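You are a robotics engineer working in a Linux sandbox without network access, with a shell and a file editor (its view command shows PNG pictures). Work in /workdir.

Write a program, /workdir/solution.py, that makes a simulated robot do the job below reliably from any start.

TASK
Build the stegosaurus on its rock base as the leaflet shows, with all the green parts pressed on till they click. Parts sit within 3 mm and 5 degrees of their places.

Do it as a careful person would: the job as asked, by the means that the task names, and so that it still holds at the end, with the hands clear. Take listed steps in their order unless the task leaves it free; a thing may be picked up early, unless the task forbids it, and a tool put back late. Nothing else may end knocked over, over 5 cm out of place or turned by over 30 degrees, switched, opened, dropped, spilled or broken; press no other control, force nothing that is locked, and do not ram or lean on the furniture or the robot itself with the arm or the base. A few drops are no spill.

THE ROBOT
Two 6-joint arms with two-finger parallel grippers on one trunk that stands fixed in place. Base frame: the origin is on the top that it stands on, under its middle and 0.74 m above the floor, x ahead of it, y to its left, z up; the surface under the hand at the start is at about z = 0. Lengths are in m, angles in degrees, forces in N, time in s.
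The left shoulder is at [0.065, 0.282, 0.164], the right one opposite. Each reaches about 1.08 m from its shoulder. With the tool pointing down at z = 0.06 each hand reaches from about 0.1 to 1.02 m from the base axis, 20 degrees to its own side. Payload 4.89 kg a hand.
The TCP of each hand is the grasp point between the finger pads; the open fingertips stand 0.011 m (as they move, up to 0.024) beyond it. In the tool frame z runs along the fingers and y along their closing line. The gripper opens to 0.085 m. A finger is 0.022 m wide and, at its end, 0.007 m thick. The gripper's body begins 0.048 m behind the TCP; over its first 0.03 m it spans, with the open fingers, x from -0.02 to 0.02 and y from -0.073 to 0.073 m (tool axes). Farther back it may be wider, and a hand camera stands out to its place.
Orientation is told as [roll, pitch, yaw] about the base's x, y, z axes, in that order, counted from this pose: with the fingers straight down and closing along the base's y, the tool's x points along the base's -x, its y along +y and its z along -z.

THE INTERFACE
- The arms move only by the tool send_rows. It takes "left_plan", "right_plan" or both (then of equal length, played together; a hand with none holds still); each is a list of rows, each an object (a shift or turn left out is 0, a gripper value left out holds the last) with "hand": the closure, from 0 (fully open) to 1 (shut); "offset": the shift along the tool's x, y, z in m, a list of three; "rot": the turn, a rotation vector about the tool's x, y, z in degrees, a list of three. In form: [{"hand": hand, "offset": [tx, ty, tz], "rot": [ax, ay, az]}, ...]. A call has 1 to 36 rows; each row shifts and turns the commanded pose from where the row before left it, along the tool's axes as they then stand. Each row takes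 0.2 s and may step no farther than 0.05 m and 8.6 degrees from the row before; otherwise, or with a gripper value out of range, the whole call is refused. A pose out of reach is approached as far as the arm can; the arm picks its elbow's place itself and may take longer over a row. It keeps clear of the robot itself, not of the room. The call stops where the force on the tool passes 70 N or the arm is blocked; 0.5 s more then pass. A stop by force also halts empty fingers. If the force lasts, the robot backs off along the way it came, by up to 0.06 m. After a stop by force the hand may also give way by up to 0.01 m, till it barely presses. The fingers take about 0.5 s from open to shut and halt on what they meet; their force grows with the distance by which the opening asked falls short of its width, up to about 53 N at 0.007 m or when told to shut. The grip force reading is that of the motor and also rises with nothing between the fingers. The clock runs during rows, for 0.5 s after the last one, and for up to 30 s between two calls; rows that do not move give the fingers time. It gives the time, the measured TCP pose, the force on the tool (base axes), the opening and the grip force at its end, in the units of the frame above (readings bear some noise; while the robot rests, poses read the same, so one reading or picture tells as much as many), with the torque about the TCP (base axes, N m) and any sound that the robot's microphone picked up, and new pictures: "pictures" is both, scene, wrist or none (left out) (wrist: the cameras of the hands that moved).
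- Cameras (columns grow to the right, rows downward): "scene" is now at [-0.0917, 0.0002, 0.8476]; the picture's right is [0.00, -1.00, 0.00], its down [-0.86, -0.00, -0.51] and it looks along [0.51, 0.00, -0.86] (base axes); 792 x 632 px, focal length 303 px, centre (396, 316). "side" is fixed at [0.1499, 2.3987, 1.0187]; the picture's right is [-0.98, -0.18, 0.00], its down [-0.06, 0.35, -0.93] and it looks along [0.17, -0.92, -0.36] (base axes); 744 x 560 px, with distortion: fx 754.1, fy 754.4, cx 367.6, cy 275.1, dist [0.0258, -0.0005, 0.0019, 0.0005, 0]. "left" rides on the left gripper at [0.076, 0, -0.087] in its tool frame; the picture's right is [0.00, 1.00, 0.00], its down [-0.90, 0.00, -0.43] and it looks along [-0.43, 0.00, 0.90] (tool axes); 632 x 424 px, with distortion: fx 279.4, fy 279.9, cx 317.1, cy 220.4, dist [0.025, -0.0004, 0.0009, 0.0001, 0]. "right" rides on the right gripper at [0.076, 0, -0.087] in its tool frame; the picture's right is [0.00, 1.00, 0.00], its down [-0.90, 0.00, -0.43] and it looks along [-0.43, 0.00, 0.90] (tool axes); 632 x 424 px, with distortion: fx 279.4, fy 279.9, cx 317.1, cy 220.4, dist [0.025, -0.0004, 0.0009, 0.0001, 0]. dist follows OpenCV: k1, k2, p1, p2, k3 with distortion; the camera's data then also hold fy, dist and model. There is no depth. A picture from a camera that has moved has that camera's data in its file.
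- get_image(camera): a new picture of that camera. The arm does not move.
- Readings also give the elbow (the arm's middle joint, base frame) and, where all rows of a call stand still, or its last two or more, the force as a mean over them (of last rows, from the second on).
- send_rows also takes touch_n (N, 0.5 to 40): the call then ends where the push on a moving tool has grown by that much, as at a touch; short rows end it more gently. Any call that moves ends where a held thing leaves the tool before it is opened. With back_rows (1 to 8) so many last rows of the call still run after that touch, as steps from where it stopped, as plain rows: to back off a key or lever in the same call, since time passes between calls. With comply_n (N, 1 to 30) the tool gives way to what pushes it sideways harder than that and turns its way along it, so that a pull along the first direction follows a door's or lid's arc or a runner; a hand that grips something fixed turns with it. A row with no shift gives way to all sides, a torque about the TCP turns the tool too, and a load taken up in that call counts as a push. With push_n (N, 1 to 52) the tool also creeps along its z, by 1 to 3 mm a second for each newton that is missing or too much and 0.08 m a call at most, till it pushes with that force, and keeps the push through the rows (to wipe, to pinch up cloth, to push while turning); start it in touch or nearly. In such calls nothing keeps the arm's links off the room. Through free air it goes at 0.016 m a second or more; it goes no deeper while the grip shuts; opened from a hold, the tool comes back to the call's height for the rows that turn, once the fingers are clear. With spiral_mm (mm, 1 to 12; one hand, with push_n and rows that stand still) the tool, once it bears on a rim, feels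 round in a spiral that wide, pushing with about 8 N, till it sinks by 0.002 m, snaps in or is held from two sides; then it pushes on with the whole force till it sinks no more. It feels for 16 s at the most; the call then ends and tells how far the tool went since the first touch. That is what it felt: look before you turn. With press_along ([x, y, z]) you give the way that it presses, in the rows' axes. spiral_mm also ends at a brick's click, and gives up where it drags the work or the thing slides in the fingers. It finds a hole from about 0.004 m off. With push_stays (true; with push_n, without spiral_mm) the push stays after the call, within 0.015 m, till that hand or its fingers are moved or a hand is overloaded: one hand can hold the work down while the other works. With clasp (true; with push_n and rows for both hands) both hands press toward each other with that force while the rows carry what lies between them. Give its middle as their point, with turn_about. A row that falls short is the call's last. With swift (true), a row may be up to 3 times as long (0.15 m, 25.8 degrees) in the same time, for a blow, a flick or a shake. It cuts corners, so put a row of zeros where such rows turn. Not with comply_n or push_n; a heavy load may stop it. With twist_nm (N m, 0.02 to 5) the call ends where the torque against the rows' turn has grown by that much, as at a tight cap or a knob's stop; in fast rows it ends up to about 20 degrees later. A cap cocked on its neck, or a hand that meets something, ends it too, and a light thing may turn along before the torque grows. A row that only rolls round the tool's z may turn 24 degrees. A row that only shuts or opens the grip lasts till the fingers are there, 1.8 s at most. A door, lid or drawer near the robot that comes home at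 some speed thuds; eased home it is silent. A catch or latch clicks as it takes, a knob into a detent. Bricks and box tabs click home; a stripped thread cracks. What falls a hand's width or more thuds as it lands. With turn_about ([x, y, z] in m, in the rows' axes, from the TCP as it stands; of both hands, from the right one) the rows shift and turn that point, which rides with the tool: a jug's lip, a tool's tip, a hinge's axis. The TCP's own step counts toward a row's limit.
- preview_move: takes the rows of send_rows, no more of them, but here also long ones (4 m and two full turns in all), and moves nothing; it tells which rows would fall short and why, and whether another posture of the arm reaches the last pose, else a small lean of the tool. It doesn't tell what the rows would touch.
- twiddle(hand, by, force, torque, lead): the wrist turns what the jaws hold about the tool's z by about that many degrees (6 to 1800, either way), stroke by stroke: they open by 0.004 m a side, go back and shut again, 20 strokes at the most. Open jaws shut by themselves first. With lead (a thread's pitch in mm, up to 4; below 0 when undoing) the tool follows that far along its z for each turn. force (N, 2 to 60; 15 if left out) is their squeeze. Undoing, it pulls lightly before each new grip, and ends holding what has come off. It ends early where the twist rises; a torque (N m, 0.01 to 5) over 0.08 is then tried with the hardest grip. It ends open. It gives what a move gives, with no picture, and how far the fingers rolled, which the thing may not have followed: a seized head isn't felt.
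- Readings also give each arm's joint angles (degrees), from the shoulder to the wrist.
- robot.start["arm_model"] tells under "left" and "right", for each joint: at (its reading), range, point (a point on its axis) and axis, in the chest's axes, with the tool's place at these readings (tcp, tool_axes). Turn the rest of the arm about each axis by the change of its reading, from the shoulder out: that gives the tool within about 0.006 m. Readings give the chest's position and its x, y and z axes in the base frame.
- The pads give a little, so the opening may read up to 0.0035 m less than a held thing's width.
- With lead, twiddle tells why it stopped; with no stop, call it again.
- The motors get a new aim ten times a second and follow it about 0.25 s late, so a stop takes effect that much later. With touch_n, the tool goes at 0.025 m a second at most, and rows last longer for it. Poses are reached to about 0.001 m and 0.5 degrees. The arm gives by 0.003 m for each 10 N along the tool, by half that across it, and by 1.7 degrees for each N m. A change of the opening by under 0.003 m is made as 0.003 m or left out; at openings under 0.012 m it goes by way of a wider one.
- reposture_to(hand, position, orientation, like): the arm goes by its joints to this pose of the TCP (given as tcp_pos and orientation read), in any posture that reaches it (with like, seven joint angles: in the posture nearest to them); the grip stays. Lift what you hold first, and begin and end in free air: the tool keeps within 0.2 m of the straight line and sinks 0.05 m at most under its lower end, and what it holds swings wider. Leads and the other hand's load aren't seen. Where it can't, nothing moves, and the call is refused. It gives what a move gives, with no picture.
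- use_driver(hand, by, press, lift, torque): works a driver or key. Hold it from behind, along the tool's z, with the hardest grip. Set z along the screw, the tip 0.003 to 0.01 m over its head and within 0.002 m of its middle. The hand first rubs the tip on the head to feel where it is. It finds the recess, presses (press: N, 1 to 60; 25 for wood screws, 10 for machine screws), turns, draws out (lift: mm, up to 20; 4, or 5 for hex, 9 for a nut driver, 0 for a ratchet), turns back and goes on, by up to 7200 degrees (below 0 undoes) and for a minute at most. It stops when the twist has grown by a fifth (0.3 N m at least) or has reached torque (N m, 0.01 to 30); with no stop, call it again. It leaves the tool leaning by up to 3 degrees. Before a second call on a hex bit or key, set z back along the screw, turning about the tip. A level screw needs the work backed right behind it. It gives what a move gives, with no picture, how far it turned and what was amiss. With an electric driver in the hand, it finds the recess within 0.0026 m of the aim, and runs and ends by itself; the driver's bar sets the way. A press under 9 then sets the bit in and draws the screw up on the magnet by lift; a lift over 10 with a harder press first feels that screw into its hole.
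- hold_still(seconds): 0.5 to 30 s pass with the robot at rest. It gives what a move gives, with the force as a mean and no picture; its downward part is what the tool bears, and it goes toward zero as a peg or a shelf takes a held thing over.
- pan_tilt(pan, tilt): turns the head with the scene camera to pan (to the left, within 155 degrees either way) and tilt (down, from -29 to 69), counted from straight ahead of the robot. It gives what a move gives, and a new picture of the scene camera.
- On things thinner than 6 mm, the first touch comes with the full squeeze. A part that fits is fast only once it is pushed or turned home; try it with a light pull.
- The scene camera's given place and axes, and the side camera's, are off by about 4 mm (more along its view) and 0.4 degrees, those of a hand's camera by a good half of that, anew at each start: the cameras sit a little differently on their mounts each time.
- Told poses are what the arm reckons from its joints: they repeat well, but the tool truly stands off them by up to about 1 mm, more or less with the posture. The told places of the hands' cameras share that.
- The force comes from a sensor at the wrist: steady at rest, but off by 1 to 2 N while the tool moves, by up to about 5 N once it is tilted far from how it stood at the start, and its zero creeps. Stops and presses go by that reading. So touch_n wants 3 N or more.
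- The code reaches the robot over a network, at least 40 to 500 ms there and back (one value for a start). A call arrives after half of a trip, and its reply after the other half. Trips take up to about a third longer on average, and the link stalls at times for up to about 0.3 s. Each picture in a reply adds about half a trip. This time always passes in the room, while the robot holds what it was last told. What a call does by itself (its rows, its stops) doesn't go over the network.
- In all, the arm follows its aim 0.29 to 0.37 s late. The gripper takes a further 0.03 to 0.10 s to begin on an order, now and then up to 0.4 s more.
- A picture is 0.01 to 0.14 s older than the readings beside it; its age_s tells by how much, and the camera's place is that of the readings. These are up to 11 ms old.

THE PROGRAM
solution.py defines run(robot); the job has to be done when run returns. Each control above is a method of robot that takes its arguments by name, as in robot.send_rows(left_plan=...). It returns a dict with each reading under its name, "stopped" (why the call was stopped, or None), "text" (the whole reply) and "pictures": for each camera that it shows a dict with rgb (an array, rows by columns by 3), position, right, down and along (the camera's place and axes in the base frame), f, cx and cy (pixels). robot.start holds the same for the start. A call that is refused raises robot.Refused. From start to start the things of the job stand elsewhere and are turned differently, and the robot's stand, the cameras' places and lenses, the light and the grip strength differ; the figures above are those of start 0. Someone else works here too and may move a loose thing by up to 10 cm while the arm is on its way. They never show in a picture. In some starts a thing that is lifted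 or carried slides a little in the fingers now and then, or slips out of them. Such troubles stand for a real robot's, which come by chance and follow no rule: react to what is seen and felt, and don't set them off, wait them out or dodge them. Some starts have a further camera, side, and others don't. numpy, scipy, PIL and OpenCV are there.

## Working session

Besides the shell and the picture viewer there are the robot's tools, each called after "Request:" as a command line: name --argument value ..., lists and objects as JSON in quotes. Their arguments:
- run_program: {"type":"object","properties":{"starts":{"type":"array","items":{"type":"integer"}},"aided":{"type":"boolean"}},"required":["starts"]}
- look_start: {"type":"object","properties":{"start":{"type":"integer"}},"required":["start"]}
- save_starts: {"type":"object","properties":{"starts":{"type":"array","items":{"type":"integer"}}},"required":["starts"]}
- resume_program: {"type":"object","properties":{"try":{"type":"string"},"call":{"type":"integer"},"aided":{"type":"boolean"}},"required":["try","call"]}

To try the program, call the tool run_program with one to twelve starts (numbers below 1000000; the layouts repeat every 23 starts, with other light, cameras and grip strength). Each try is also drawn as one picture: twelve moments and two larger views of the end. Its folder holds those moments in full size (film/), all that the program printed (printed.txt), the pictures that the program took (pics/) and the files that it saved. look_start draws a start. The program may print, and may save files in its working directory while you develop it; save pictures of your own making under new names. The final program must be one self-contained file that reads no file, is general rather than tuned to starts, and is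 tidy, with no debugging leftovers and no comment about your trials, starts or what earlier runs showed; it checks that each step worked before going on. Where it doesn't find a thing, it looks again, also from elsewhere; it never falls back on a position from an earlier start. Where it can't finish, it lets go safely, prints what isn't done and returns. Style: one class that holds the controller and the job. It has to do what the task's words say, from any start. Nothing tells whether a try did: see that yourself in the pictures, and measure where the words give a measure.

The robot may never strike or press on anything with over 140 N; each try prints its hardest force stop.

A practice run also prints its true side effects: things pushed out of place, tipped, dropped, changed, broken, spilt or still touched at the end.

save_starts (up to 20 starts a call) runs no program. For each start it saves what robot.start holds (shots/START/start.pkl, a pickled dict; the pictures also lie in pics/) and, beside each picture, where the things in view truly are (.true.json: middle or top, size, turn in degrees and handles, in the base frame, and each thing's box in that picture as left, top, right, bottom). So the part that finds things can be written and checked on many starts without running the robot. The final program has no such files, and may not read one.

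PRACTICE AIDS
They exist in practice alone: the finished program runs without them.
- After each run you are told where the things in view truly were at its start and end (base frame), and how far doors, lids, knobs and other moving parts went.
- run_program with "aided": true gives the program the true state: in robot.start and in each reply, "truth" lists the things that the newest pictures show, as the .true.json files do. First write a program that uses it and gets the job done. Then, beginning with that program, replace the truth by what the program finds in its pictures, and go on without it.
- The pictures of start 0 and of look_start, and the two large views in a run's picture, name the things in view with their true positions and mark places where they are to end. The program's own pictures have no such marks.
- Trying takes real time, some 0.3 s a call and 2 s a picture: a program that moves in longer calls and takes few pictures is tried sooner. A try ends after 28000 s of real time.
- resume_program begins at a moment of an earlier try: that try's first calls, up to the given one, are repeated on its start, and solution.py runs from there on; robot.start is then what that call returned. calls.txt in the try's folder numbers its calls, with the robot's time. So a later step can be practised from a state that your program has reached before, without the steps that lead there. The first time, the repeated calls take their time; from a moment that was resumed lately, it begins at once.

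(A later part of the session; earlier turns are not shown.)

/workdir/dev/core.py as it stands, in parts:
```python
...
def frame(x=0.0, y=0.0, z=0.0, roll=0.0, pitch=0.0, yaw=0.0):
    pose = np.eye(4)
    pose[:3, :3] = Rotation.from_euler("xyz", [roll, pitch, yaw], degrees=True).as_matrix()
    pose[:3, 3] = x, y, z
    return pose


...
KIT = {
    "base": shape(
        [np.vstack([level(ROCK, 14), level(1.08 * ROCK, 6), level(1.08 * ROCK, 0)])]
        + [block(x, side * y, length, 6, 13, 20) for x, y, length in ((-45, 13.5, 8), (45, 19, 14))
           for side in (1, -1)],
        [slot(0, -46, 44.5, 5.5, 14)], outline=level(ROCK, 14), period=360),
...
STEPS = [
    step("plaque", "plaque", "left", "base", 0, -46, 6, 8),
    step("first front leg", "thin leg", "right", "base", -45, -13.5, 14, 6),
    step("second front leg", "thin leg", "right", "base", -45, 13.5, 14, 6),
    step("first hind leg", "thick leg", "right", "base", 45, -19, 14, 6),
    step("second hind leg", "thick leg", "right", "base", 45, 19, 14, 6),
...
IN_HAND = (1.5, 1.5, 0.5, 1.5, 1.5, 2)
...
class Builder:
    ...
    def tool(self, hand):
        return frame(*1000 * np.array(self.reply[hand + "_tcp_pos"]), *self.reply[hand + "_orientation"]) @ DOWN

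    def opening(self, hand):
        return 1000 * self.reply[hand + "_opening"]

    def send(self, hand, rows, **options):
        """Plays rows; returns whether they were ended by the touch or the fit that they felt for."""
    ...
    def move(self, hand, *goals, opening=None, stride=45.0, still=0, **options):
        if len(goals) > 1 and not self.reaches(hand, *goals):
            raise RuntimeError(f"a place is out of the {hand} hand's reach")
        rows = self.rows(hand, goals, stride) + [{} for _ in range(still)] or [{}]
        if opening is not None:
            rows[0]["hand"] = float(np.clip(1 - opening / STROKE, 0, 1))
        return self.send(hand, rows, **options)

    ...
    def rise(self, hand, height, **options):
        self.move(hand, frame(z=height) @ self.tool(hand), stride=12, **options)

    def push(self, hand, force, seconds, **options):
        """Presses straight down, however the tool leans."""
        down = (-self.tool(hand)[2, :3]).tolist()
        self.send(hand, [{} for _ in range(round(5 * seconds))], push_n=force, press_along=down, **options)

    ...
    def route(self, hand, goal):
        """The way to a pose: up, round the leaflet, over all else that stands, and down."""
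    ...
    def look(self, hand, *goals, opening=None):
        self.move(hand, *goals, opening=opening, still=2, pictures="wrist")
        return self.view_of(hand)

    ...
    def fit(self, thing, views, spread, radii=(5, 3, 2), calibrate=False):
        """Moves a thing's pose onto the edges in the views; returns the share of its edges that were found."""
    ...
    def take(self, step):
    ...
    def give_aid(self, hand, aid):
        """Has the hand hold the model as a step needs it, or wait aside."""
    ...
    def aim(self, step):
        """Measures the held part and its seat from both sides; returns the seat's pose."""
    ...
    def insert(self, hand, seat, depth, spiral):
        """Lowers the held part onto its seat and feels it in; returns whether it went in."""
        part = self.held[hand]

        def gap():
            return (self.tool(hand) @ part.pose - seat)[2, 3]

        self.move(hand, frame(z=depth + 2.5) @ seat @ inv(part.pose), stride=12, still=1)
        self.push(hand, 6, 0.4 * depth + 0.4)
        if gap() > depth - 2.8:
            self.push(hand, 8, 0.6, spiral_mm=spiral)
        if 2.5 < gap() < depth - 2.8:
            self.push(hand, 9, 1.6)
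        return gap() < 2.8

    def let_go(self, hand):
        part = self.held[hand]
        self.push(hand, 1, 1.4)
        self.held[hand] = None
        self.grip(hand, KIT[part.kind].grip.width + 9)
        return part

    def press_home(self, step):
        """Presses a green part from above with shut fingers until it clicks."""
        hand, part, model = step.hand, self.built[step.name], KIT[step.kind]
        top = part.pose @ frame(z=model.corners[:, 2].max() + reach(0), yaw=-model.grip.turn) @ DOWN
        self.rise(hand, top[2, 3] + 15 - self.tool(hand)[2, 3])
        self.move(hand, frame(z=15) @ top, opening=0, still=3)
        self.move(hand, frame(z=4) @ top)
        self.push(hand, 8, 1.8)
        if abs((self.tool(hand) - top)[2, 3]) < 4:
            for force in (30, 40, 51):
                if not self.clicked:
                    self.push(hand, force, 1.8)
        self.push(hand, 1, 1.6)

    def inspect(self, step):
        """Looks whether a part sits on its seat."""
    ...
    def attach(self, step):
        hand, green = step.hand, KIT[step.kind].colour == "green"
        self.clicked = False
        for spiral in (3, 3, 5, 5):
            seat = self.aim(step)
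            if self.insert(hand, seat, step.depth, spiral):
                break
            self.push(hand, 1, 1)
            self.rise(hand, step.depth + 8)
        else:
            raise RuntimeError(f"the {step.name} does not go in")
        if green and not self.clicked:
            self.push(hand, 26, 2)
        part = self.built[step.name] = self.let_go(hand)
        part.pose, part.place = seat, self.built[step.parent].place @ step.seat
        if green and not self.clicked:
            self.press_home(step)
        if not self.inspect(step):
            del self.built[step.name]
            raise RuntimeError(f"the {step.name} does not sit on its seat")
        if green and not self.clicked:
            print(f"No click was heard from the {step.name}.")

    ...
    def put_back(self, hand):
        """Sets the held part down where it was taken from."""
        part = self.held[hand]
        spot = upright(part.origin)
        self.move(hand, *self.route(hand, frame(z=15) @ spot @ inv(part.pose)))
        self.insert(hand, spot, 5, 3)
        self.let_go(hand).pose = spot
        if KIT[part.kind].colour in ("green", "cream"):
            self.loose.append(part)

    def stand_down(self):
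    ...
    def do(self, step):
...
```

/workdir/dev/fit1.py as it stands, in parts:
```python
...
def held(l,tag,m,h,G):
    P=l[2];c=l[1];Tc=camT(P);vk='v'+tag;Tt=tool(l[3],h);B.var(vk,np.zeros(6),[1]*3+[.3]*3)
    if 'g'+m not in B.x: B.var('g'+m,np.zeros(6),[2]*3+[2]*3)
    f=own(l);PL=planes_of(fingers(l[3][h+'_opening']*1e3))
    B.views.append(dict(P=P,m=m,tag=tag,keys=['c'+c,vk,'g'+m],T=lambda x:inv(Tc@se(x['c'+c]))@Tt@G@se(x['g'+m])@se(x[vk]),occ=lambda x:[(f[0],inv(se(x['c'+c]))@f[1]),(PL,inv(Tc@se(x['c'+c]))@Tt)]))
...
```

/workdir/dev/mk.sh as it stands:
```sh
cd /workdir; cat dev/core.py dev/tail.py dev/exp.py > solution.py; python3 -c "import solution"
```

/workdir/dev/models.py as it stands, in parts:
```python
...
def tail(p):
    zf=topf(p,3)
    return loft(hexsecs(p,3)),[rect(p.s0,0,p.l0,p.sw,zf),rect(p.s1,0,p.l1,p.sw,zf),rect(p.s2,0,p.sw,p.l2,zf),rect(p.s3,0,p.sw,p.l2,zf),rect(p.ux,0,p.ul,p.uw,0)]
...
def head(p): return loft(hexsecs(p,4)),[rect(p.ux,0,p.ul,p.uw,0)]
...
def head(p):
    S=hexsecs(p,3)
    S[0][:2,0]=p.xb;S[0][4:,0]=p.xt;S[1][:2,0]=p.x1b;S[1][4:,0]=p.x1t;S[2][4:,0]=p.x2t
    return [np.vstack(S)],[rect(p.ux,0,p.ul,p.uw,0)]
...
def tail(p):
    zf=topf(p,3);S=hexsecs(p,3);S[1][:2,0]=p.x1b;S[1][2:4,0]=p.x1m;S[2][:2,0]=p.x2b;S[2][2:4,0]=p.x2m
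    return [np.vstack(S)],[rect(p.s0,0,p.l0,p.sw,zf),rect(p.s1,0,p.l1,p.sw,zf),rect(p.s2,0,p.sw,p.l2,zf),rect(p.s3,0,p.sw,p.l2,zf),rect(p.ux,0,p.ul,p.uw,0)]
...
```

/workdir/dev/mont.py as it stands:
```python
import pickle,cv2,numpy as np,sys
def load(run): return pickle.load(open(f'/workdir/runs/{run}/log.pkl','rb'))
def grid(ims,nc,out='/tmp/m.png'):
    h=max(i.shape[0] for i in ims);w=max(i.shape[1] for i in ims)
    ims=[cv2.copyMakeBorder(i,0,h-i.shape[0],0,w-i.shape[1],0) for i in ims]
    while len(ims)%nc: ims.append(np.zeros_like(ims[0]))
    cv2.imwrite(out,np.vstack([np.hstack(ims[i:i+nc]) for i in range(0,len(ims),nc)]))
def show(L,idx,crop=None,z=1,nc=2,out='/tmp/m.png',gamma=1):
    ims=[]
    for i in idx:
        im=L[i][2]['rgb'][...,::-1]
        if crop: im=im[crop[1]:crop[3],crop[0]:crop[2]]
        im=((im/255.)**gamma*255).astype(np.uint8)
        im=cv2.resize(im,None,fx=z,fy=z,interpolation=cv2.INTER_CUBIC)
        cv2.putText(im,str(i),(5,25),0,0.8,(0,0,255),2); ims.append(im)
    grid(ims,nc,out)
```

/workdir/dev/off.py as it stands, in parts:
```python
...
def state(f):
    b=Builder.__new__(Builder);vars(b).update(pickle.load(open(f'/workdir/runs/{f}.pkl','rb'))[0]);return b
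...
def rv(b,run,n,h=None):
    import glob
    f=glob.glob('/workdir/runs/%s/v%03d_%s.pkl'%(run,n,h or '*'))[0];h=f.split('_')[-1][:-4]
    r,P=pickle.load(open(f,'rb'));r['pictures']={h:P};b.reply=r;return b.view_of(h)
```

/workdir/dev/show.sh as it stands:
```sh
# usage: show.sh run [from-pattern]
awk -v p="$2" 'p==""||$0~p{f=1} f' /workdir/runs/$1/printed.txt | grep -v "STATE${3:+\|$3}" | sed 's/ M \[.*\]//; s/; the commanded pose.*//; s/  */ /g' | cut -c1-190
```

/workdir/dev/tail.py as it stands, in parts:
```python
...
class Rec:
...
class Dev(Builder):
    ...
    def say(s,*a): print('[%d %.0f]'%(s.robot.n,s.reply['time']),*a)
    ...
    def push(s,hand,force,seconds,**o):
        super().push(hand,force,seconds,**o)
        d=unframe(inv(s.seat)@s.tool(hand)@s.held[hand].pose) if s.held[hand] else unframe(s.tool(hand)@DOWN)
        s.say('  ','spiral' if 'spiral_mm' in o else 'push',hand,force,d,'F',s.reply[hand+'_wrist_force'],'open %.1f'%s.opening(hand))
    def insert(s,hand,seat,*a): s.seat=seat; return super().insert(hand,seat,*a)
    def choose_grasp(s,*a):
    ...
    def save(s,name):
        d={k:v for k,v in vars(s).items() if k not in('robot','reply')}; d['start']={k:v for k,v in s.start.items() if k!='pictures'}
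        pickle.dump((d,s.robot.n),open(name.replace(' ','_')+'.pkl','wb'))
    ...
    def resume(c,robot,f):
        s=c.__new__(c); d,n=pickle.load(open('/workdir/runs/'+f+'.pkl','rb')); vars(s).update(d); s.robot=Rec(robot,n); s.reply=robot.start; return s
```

View /tmp/m.png

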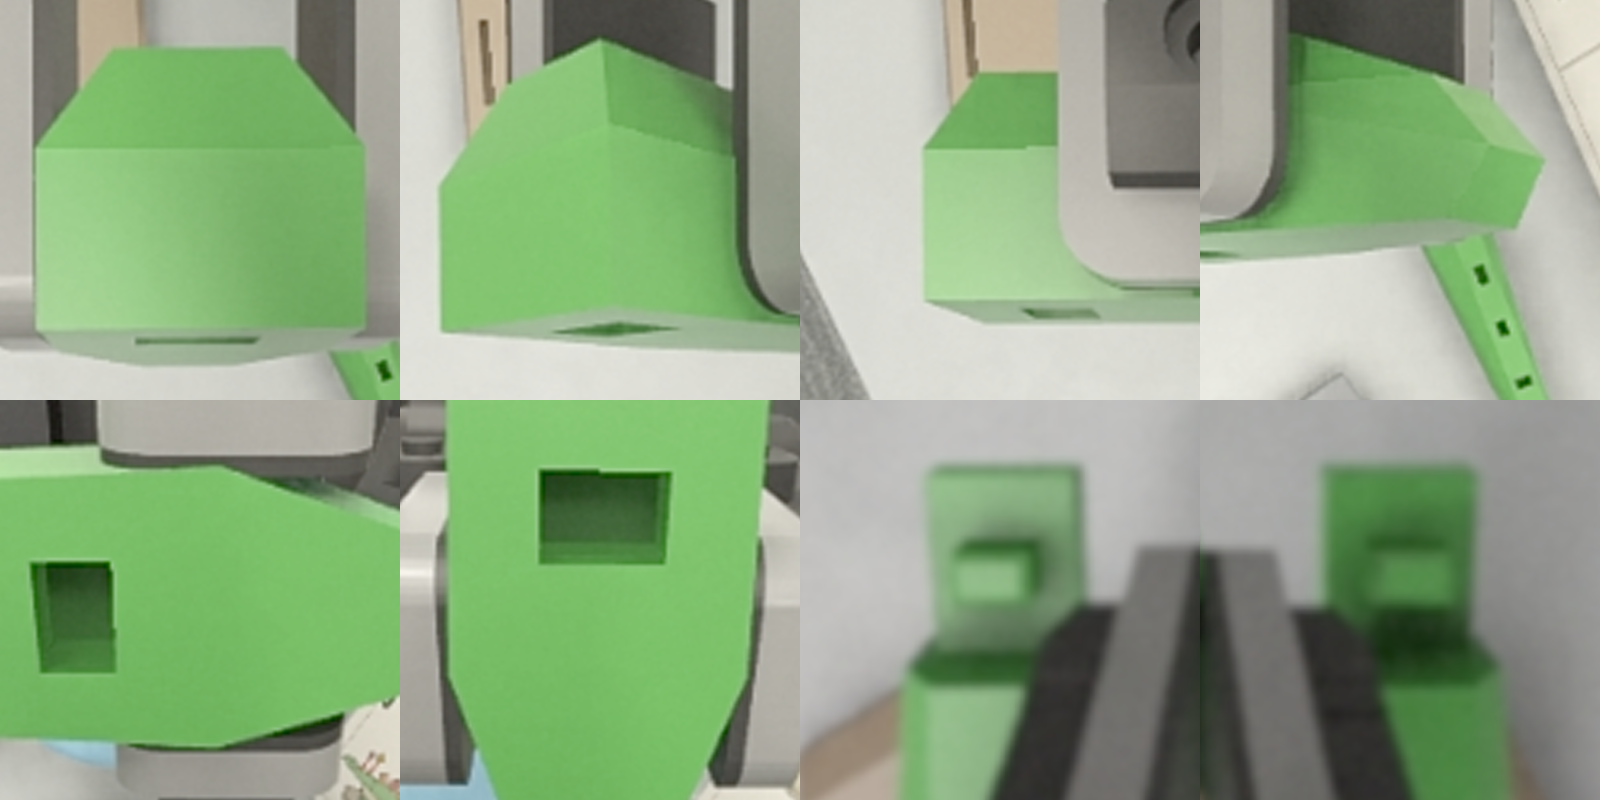

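```bash
cd /workdir
cat > dev/exp.py <<'E'
def run(robot):
    t=time.time(); b=Dev.resume(robot,'018_start5/head'); st=STEPS[9]
    b.give_aid('left',50); b.take(st); seat=b.aim(st); b.seat=seat; b.save('aimed'); b.say('aimed')
    part=b.held['right']
    for dx,dy in ((0,0),(-1,0),(1,0),(-2,0),(0,.8),(0,-.8),(-1,.8),(-1,-.8),(1,.8),(1,-.8)):
        b.move('right',frame(z=8.5)@seat@frame(dx,dy)@inv(part.pose),stride=12,still=1)
        b.push('right',6,2.4)
        g=(b.tool('right')@part.pose-seat)[2,3]
        b.push('right',14,1.6)
        b.look('right')
        g=(b.tool('right')@part.pose-seat)[2,3]
        if g<2.5: break
        b.push('right',1,1.2); b.rise('right',5)
    print('real %.0f s'%(time.time()-t))
E
sh dev/mk.sh
```

```text
(no output)
```

Request:
resume_program --try "018_start5" --call 237

```text
start 5: the program ran to its end; ended at 636 s after 81 calls; force stops 0; side effects: sg back is still touched; sg head is still touched; picture: runs/019_start5/film.png
truly, at the start (base frame, m): rock base middle [0.485, -0.06, 0.011], turned 118.0 degrees; model belly middle [0.541, -0.377, 0.016], turned 84.0 degrees; red back plate middle [0.564, 0.282, 0.03], turned 99.0 degrees; orange back plate middle [0.519, 0.174, 0.026], turned 99.0 degrees; orange back plate middle [0.497, 0.322, 0.026], turned 99.0 degrees; yellow back plate middle [0.571, 0.232, 0.023], turned 99.0 degrees; pink back plate middle [0.504, 0.273, 0.02], turned 99.0 degrees; yellow back plate middle [0.512, 0.223, 0.023], turned 99.0 degrees; pink back plate middle [0.556, 0.331, 0.02], turned 99.0 degrees; tail spike middle [0.489, 0.372, 0.024], turned 99.0 degrees; tail spike middle [0.549, 0.381, 0.024], turned 99.0 degrees; title plaque middle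 [0.579, 0.183, 0.018], turned 99.0 degrees; thin leg middle [0.631, -0.284, 0.022], turned 92.0 degrees; thin leg middle [0.605, -0.374, 0.022], turned 90.0 degrees; thick leg middle [0.643, -0.329, 0.022], turned 103.0 degrees; thick leg middle [0.65, -0.416, 0.022], turned 91.0 degrees
truly, at the end (base frame, m): rock base middle [0.487, -0.061, 0.011], turned 118.0 degrees; model belly middle [0.486, -0.063, 0.066], turned 118.0 degrees; red back plate middle [0.564, 0.282, 0.03], turned 99.0 degrees; orange back plate middle [0.497, 0.322, 0.026], turned 99.0 degrees; yellow back plate middle [0.512, 0.223, 0.023], turned 99.0 degrees; tail spike middle [0.489, 0.372, 0.024], turned 99.0 degrees; tail spike middle [0.549, 0.381, 0.024], turned 99.0 degrees; title plaque middle [0.526, -0.041, 0.019], turned 118.0 degrees; thin leg middle [0.494, -0.109, 0.036], turned 118.0 degrees; thin leg middle [0.518, -0.096, 0.036], turned 118.0 degrees; thick leg middle [0.481, -0.014, 0.036], turned 118.0 degrees; thick leg middle [0.448, -0.032, 0.036], turned 118.0 degrees; model back middle [0.486, -0.063, 0.093], turned 117.0 degrees; model neck middle [0.535, -0.156, 0.088], turned 118.0 degrees; model tail middle [0.423, 0.056, 0.088], turned 118.0 degrees; model head middle [0.56, -0.201, 0.098], turned 119.0 degrees
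9 -0.2  -0.16  0.12] F [0.0, 2.1, 5.8] open 24.0
[267 535]    push right 14 [-0.45 -0.58  4.19 -0.2  -0.06  0.12] F [-1.4, 1.3, 13.1] open 24.0
[269 538]    push right 1 [-0.48 -0.18  4.29 -0.2  -0.26  0.12] F [0.8, 2.6, 1.8] open 24.0
[272 544]    push right 6 [-0.25 -0.64  5.5  -0.11  0.34  0.09] F [2.5, -4.4, 5.5] open 24.0
[273 547]    push right 14 [-0.48 -0.77  4.4  -0.11  0.44  0.09] F [0.5, -5.5, 13.3] open 24.0
[275 550]    push right 1 [-0.51 -0.59  4.5  -0.11  0.24  0.09] F [3.4, -3.8, 1.8] open 24.0
[278 556]    push right 6 [-0.62 -0.62  5.19 -0.19 -0.46 -0.38] F [-0.2, 2.2, 6.4] open 24.0
[279 559]    push right 14 [-0.76 -0.79  3.99 -0.2  -0.36 -0.38] F [-1.9, 1.3, 13.6] open 24.0
[281 562]    push right 1 [-0.75 -0.52  4.09 -0.1  -0.36 -0.41] F [1.5, 0.4, 2.1] open 24.0
[284 568]    push right 6 [-0.65 -0.49  4.9  -0.01  0.34  0.07] F [2.3, -0.8, 6.1] open 24.0
[285 571]    push right 14 [-1.15 -0.75  3.6  -0.11  0.44  0.09] F [1.2, -1.8, 13.1] open 24.0
[287 574]    push right 1 [-1.04 -0.17  3.9  -0.01  0.34  0.07] F [3.3, -0.6, 1.8] open 24.0
[290 580]    push right 6 [-0.99 -0.78  4.79  0.09 -0.26  0.04] F [-0.7, -0.5, 4.9] open 24.0
[291 583]    push right 14 [-1.   -0.92  3.79  0.09 -0.16  0.04] F [-2.8, -1.5, 14.1] open 24.0
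[293 587]    push right 1 [-1.05 -0.96  3.89  0.19 -0.16  0.02] F [0.3, -3.1, 1.9] open 24.0
[296 592]    push right 6 [-0.67  1.04  6.29 -0.2  -0.16  0.02] F [-1.2, -0.6, 6.5] open 24.0
[297 595]    push right 14 [-0.68  0.85  6.19 -0.3  -0.06  0.05] F [-3.0, -1.2, 13.2] open 24.0
[299 599]    push right 1 [-0.72  0.99  6.29 -0.1  -0.16 -0.01] F [0.9, -0.2, 1.9] open 24.0
[302 604]    push right 6 [-1.29 -1.05  4.8   0.18  0.24  0.02] F [-0.4, -0.3, 5.1] open 24.0
[303 607]    push right 14 [-1.2  -1.01  3.8   0.18  0.34  0.02] F [-2.3, -2.0, 14.1] open 24.0
[305 611]    push right 1 [-1.24 -0.96  3.9   0.18  0.24  0.02] F [0.6, -0.4, 2.2] open 24.0
[308 616]    push right 6 [ 0.1   0.51  6.   -0.4   0.34 -0.13] F [2.6, -3.5, 6.4] open 24.0
[309 619]    push right 14 [ 0.    0.24  5.9  -0.49  0.54 -0.1 ] F [0.9, -4.3, 13.4] open 24.0
[311 623]    push right 1 [ 0.06  0.42  6.1  -0.4   0.34 -0.13] F [3.2, -3.3, 1.7] open 24.0
[314 628]    push right 6 [-0.93 -1.47  6.   -0.1   0.14  0.09] F [1.8, -7.3, 6.0] open 24.0
[315 631]    push right 14 [-1.03 -1.52  4.   -0.2   0.34  0.12] F [2.9, -8.2, 13.5] open 24.0
[317 635]    push right 1 [-1.02 -1.42  4.2  -0.1   0.14  0.09] F [3.7, -6.7, 1.9] open 24.0
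real 472 s
```

```bash
cd /workdir && sh dev/show.sh 019_start5 | head -16; python3 - <<'E'
import sys; sys.path.insert(0,'dev')
from off import *
import glob
b=state('019_start5/aimed')
fs=sorted(glob.glob('runs/019_start5/v*right.pkl'));print([f[-14:] for f in fs])
ims=[]
for f in (fs[3],fs[4],fs[7],fs[9]):
    n=int(f.split('/v')[1][:3]); v=rv(b,'019_start5',n)
    ims.append(((np.clip(v.image[...,::-1],0,255)/255.)**.7*255).astype(np.uint8))
grid(ims,2)
E
```

```text
[241 487] fit back 0.85 [484.73 -61.62 74.08 -0.23 -0.19 117.63] d [-0.43 -0.27 0.08 -0.23 -0.19 -0.37] 
[243 492] push left 8 [462.9 -19.6 127.8 -0.2 -15.1 -62.1] F [-2.1, 1.2, 8.4] open 0.0
[244 494] push left 50 [462.8 -19.5 127.6 -0.1 -15.5 -62.1] F [-9.6, 5.8, 48.8] open 0.0
[246 498] stock head [ 300. -407. 70.] 0.74 r208
[249 498] grasp (15, 38) gap 103.7
[250 501] fit head 0.74 [ 300.44 -406.73 -0.27 0.18 -0.05 70.05] d [ 0.14 0.05 -0.04 0.11 -0.03 0.31] 
[250 501] fit head agree 0.74 [ 300.45 -406.68 -0.14 0.21 -0.03 70.16] d [0.04 0.01 0.13 0.03 0.02 0.11] 
[257 514] fit head held 0.87 [ -6.97 -0.38 26.94 179.54 14.96 -179.52] d [-0.01 0.02 0.64 -0.96 0.38 -0.47] 
[257 514] fit neck 0.76 [ 518.05 -124.98 74.91 -0.01 0.13 118.11] d [-0.59 -0.14 0.91 -0.01 0.13 0.49] 
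[258 515] aimed
[260 520] push right 6 [ 0.03 -0.46 5.29 0.19 0.04 0.12] F [-0.8, -0.8, 7.3] open 24.0
[261 523] push right 14 [-0.11 -0.63 4.09 0.19 0.14 0.12] F [-2.5, -1.5, 14.2] open 24.0
[263 526] push right 1 [-0.19 -0.45 4.09 0.19 0.04 0.12] F [1.0, -0.3, 2.3] open 24.0
[266 532] push right 6 [-0.4 -0.36 5.19 -0.2 -0.16 0.12] F [0.0, 2.1, 5.8] open 24.0
[267 535] push right 14 [-0.45 -0.58 4.19 -0.2 -0.06 0.12] F [-1.4, 1.3, 13.1] open 24.0
[269 538] push right 1 [-0.48 -0.18 4.29 -0.2 -0.26 0.12] F [0.8, 2.6, 1.8] open 24.0
['v246_right.pkl', 'v250_right.pkl', 'v256_right.pkl', 'v257_right.pkl', 'v262_right.pkl', 'v268_right.pkl', 'v274_right.pkl', 'v280_right.pkl', 'v286_right.pkl', 'v292_right.pkl', 'v298_right.pkl', 'v304_right.pkl', 'v310_right.pkl', 'v316_right.pkl']
```

View /tmp/m.png

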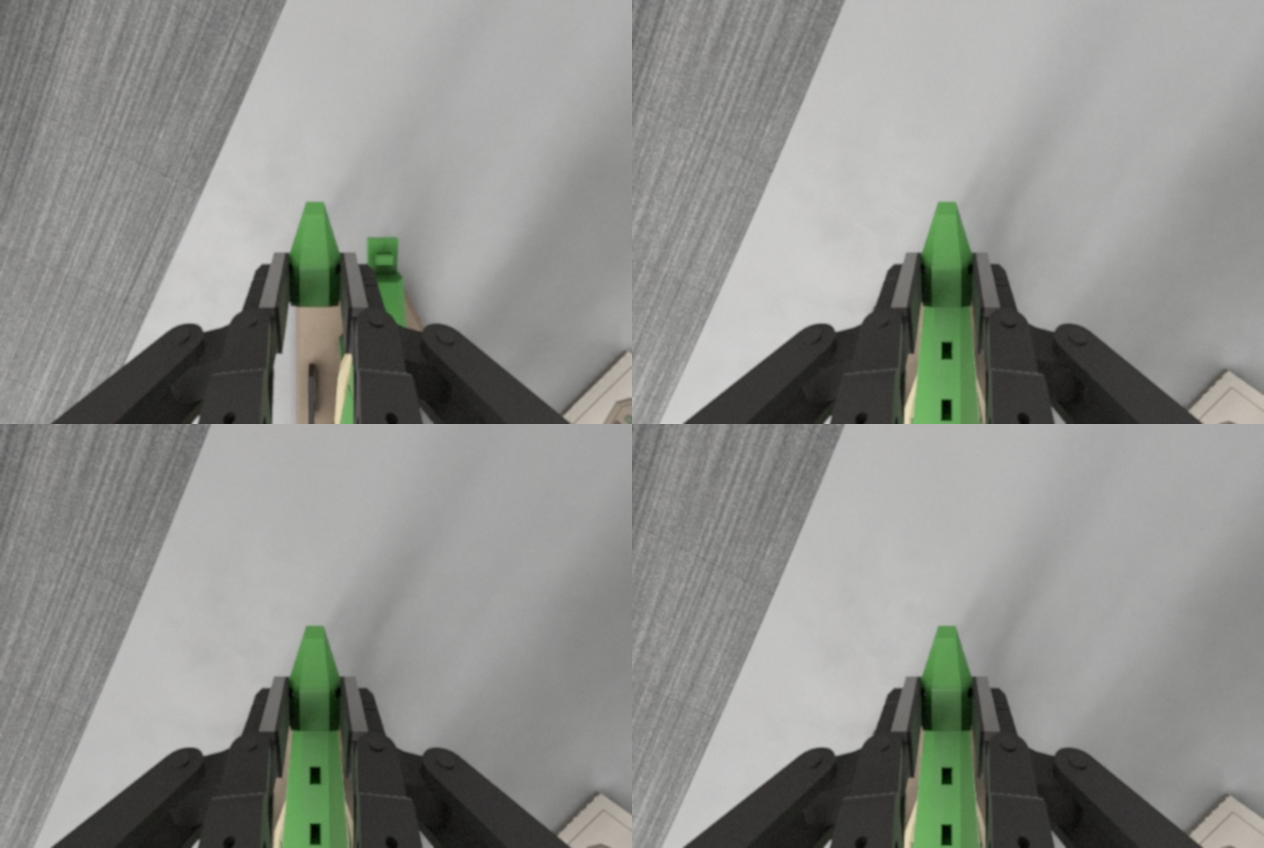

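```bash
cd /workdir
cat > dev/exp.py <<'E'
def run(robot):
    t=time.time(); b=Dev.resume(robot,'018_start5/head'); st=STEPS[9]
    b.give_aid('left',50); b.take(st); seat=b.aim(st); b.seat=seat; b.save('aimed'); b.say('aimed')
    part=b.held['right']; b.clicked=False
    b.move('right',frame(z=8.5)@seat@inv(part.pose),stride=12,still=1)
    b.push('right',6,2.8)
    for f in (10,14,18,22,26,30):
        b.push('right',f,1.6)
        if b.clicked: break
    v=b.look('right'); b.fit(part,[v],IN_HAND)
    part=b.built[st.name]=b.let_go('right'); part.pose,part.place=seat,b.built['neck'].place@st.seat
    if not b.clicked: b.press_home(st)
    b.say('inspect',b.inspect(st),b.clicked)
    b.save('done_head')
    for st in STEPS[10:12]: b.do(st)
    print('real %.0f s'%(time.time()-t))
E
sh dev/mk.sh
```

```text
(no output)
```

Request:
resume_program --try "018_start5" --call 237

```text
start 5: the program ran to its end; ended at 652 s after 87 calls; force stops 0; side effects: sg head is still touched; picture: runs/020_start5/film.png
truly, at the start (base frame, m): rock base middle [0.485, -0.06, 0.011], turned 118.0 degrees; model belly middle [0.541, -0.377, 0.016], turned 84.0 degrees; red back plate middle [0.564, 0.282, 0.03], turned 99.0 degrees; orange back plate middle [0.519, 0.174, 0.026], turned 99.0 degrees; orange back plate middle [0.497, 0.322, 0.026], turned 99.0 degrees; yellow back plate middle [0.571, 0.232, 0.023], turned 99.0 degrees; pink back plate middle [0.504, 0.273, 0.02], turned 99.0 degrees; yellow back plate middle [0.512, 0.223, 0.023], turned 99.0 degrees; pink back plate middle [0.556, 0.331, 0.02], turned 99.0 degrees; tail spike middle [0.489, 0.372, 0.024], turned 99.0 degrees; tail spike middle [0.549, 0.381, 0.024], turned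 99.0 degrees; title plaque middle [0.579, 0.183, 0.018], turned 99.0 degrees; thin leg middle [0.631, -0.284, 0.022], turned 92.0 degrees; thin leg middle [0.605, -0.374, 0.022], turned 90.0 degrees; thick leg middle [0.643, -0.329, 0.022], turned 103.0 degrees; thick leg middle [0.65, -0.416, 0.022], turned 91.0 degrees
truly, at the end (base frame, m): rock base middle [0.486, -0.061, 0.011], turned 118.0 degrees; model belly middle [0.485, -0.063, 0.066], turned 118.0 degrees; red back plate middle [0.485, -0.062, 0.125], turned 117.0 degrees; orange back plate middle [0.503, -0.096, 0.118], turned 117.0 degrees; orange back plate middle [0.497, 0.322, 0.026], turned 99.0 degrees; yellow back plate middle [0.571, 0.232, 0.023], turned 99.0 degrees; yellow back plate middle [0.512, 0.223, 0.023], turned 99.0 degrees; pink back plate middle [0.556, 0.331, 0.02], turned 99.0 degrees; tail spike middle [0.489, 0.372, 0.024], turned 99.0 degrees; tail spike middle [0.549, 0.381, 0.024], turned 99.0 degrees; title plaque middle [0.526, -0.041, 0.019], turned 118.0 degrees; thin leg middle [0.494, -0.109, 0.036], turned 118.0 degrees; thin leg middle [0.518, -0.096, 0.036], turned 118.0 degrees; thick leg middle [0.48, -0.014, 0.036], turned 118.0 degrees; thick leg middle [0.447, -0.032, 0.036], turned 118.0 degrees; model back middle [0.485, -0.063, 0.093], turned 117.0 degrees
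18.5  -125.37   75.13   -0.02    0.17  118.71] d [-0.5  -0.72  0.45  0.01  0.06  0.34] 
[279 562]   fit head  0.80 [ 553.74 -189.4    79.57   -0.09   -0.06  118.36] d [-0.09 -0.14  0.57 -0.09 -0.06 -0.35] 
[279 562] inspect True True
[279 562] ===== front orange plate
[285 574]   fit neck  0.72 [ 518.55 -124.58   73.99   -0.2     0.29  118.35] d [ 0.67 -0.42 -1.13 -0.18  0.12 -0.36] 
[290 584]   fit rack  0.70 [533.79 277.15   1.29   0.42  -0.14  98.45] d [-0.33 -0.25 -0.01  0.14 -0.01 -0.03] 
[291 584]   grasp (0, 19) gap 8.0
[292 588]   fit orange plate  0.88 [519.04 173.48   5.39   0.12   0.11  98.53] d [-0.4  -0.22 -0.89  0.01  0.01 -0.07] 
[292 588]   fit orange plate agree 0.77 [519.25 173.62   5.33   0.16   0.13  98.61] d [ 0.11 -0.23 -0.06  0.04  0.02  0.09] 
[299 600]   fit orange plate held 0.98 [  0.49  -0.01  38.19 179.72  -0.13  -0.31] d [ 0.05  0.13  0.03 -0.4  -0.18 -0.02] 
[299 600]   fit back  0.86 [484.88 -62.28  75.09  -0.2   -0.5  117.37] d [-0.19  0.05  1.09 -0.2  -0.5  -0.99] 
[302 608]    push left 6 [-0.25  0.01 -0.25 -0.28  0.13  0.04] F [-0.6, 0.0, 5.2] open 4.8
[303 611]    push left 1 [-0.16 -0.04 -0.25 -0.28  0.13  0.04] F [0.0, -0.8, 0.5] open 4.8
[306 616]   fit back  0.80 [484.4  -62.38  76.27  -0.04   0.04 117.12] d [ 0.15  0.46  1.18  0.16  0.54 -0.25] 
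[306 616]   fit orange plate  0.90 [502.54 -95.94  97.24   0.07  -0.06 116.41] d [-0.14 -0.85  0.24  0.07 -0.06 -0.71] 
[306 616] ===== red plate
[308 619]   fit rack  0.59 [534.09 277.21   1.26   0.61  -0.16  98.35] d [ 0.02 -0.3  -0.03  0.19 -0.02 -0.1 ] 
[309 619]   grasp (0, 19) gap 8.2
[310 623]   fit red plate  0.96 [563.64 281.67   5.16  -0.05  -0.07  98.78] d [ 0.01 -0.36 -0.66  0.08 -0.    0.19] 
[310 623]   fit red plate agree 0.96 [563.69 281.59   5.21  -0.04  -0.09  98.87] d [-0.08 -0.04  0.05  0.01 -0.02  0.09] 
[317 636]   fit red plate held 0.91 [  -0.74   -0.4    37.65 -179.      0.35   -0.38] d [-0.45  0.03  0.19  0.95 -0.28  0.3 ] 
[317 636]   fit back  0.87 [485.02 -62.1   74.38  -0.24  -0.41 117.29] d [-0.04 -0.68 -1.89 -0.2  -0.45  0.18] 
[320 645]    push left 6 [-0.59  0.15 -0.43  0.   -0.04 -0.31] F [-0.7, 0.0, 7.2] open 4.8
[321 647]    push left 1 [-0.41  0.33 -0.42  0.    0.16 -0.31] F [1.1, -3.0, 0.8] open 4.8
[324 652]   fit back  0.81 [484.74 -61.95  75.37  -0.05  -0.45 117.3 ] d [ 0.27  0.18  0.99  0.19 -0.03  0.  ] 
[324 652]   fit red plate  0.93 [485.29 -62.69 101.17  -0.14  -0.03 116.88] d [-0.91 -0.15  0.17 -0.14 -0.03 -0.42] 
real 439 s
```

```bash
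cd /workdir && sh dev/show.sh 020_start5 aimed | head -22
```

```text
[258 515] aimed
[260 521] push right 6 [-0.17 -0.37 5.51 -0.05 -0.02 0.31] F [-0.4, -0.3, 6.1] open 24.0
[261 523] push right 10 [-0.13 -0.73 5.11 -0.05 -0.02 0.41] F [-0.5, -0.8, 9.1] open 24.0
[262 526] push right 14 [-0.23 -0.82 4.81 -0.05 0.08 0.31] F [-1.7, -1.3, 13.4] open 24.0
[263 528] push right 18 [-0.19 -0.74 4.11 -0.25 0.17 0.36] F [-0.5, -1.8, 17.7] open 24.0
[264 531] push right 22 [-1.74 -1.19 0.71 -0.16 0.48 0.24] F [-1.4, -5.2, 21.0] open 24.0
[265 533] push right 26 [-1.75 -1.11 0.21 -0.36 0.67 -0.21] F [0.6, -5.7, 25.0] open 24.0
[266 536] push right 30 [-2.03 -1.38 -0.59 -0.46 0.77 -0.29] F [-0.9, -5.5, 30.2] open 24.0
[267 537] fit head held 0.47 [ -8.45 -0.14 28.21 179.14 14.69 -179.58] d [ 1.28 0.45 -0.36 0.06 -0.26 0.67] 
[268 540] push right 1 [-0.68 -0.51 -0.46 -0.1 0.22 0.5 ] F [3.7, -2.8, 2.8] open 24.0
[273 549] push right 8 [ 551.5 -189. 127.8 -0.1 0.1 118.1] F [-0.9, -0.3, 9.4] open 0.0
[274 552] push right 30 [ 552.4 -188.9 127.1 -0.2 0.1 118.2] F [-6.2, 0.8, 30.3] open 0.0
[275 554] push right 40 [ 552.5 -188. 126.3 -0.3 0. 118.2] F [-8.0, 1.9, 39.0] open 0.0
[276 557] TEXT right heard: snap
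[276 557] push right 51 [ 551.2 -186. 120.8 -0.4 -0.2 118.2] F [-14.3, 6.0, 50.1] open 0.0
[277 560] push right 1 [ 551.8 -189.3 122.9 -0.1 0. 118.1] F [0.4, 1.3, 2.1] open 0.0
[279 562] fit neck 0.90 [ 518.5 -125.37 75.13 -0.02 0.17 118.71] d [-0.5 -0.72 0.45 0.01 0.06 0.34] 
[279 562] fit head 0.80 [ 553.74 -189.4 79.57 -0.09 -0.06 118.36] d [-0.09 -0.14 0.57 -0.09 -0.06 -0.35] 
[279 562] inspect True True
[279 562] ===== front orange plate
[285 574] fit neck 0.72 [ 518.55 -124.58 73.99 -0.2 0.29 118.35] d [ 0.67 -0.42 -1.13 -0.18 0.12 -0.36] 
[290 584] fit rack 0.70 [533.79 277.15 1.29 0.42 -0.14 98.45] d [-0.33 -0.25 -0.01 0.14 -0.01 -0.03] 
```

```bash
cd /workdir
for d in runs/010_*; do echo $d $(stat -c '%y' $d/printed.txt $d/log.pkl $d/pics/$(ls $d/pics | head -1) | cut -c12-19); done; tail -3 runs/010_start3/calls.txt; nproc; uptime
```

```text
runs/010_start1 18:00:30 18:00:53 00:00:00
runs/010_start10 18:01:08 18:01:30 00:00:00
runs/010_start11 18:00:47 18:01:12 00:00:00
runs/010_start12 18:00:30 18:00:56 00:00:00
runs/010_start2 18:01:07 18:01:28 00:00:00
runs/010_start3 18:00:32 18:00:54 00:00:00
runs/010_start4 18:00:30 18:00:53 00:00:00
runs/010_start5 18:00:50 18:01:14 00:00:00
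runs/010_start6 18:01:07 18:01:31 00:00:00
runs/010_start7 18:00:50 18:01:14 00:00:00
runs/010_start8 18:00:47 18:01:09 00:00:00
runs/010_start9 18:01:08 18:01:30 00:00:00
9 17.5 s send_rows
10 22.7 s send_rows
11 24.9 s send_rows
2
 21:33:07 up  4:49,  0 users,  load average: 0.02, 0.01, 0.00
```

```bash
cd /workdir && python3 - <<'E'
s=open('dev/core.py').read()
s=s.replace('''        self.send(hand, [{} for _ in range(round(5 * seconds))], push_n=force''','''        return self.send(hand, [{} for _ in range(round(5 * seconds))], push_n=force''')
s=s.replace('''        if gap() > depth - 2.8:
            self.push(hand, 8, 0.6, spiral_mm=spiral)
        if 2.5 < gap() < depth - 2.8:
            self.push(hand, 9, 1.6)
        return gap() < 2.8
''','''        touch = gap()
        found = touch < depth - 2.8 or self.push(hand, 8, 0.6, spiral_mm=spiral)
        if found and KIT[part.kind].colour == "green" and not self.clicked:
            self.push(hand, 26 if gap() < 2.8 else 18, 2)
            return gap() < max(touch - 1, depth - 1.5)
        if found and gap() > 2.5:
            self.push(hand, 9, 1.6)
        return gap() < 2.8
''')
s=s.replace('''        if green and not self.clicked:
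            self.push(hand, 26, 2)
''','')
s=s.replace('''        self.move(hand, frame(z=4) @ top)
        self.push(hand, 8, 1.8)
        if abs((self.tool(hand) - top)[2, 3]) < 4:
''','''        self.move(hand, frame(z=8) @ top)
        self.push(hand, 8, 2.4)
        if -3 < (self.tool(hand) - top)[2, 3] < 7:
''')
s=s.replace('''        self.move(hand, *self.route(hand, frame(z=15) @ spot @ inv(part.pose)))
        self.insert(hand, spot, 5, 3)
''','''        self.move(hand, *self.route(hand, frame(z=15) @ spot @ inv(part.pose)))
        if KIT[part.kind].colour in ("green", "cream"):
            self.move(hand, frame(z=-6) @ spot @ inv(part.pose), stride=5, touch_n=4)
        else:
            self.insert(hand, spot, 5, 3)
''')
open('dev/core.py','w').write(s)
s=open('dev/tail.py').read()
s=s.replace("        super().push(hand,force,seconds,**o)\n","        r=super().push(hand,force,seconds,**o)\n").replace("'open %.1f'%s.opening(hand))\n","'open %.1f'%s.opening(hand)); return r\n").replace("    quiet=0\n","    quiet=0; seat=np.eye(4)\n")
open('dev/tail.py','w').write(s)
E
cat > dev/exp.py <<'E'
def run(robot):
    t=time.time(); b=Dev(Rec(robot)); b.run(); print('real %.0f s'%(time.time()-t)); print('.\n'*700)
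E
cat > dev/exp.py <<'E'
import builtins
_log=open('log.txt','w')
def print(*a):
    builtins.print(*a,file=_log,flush=True)
    if not str(a[0]).startswith('['): builtins.print(*a)
def run(robot):
    t=time.time(); b=Dev(Rec(robot)); b.run(); print('real %.0f s'%(time.time()-t))
E
sed -i 's#printed.txt#log.txt#' dev/show.sh; sh dev/mk.sh; rm -f log.txt
```

```text
(no output)
```

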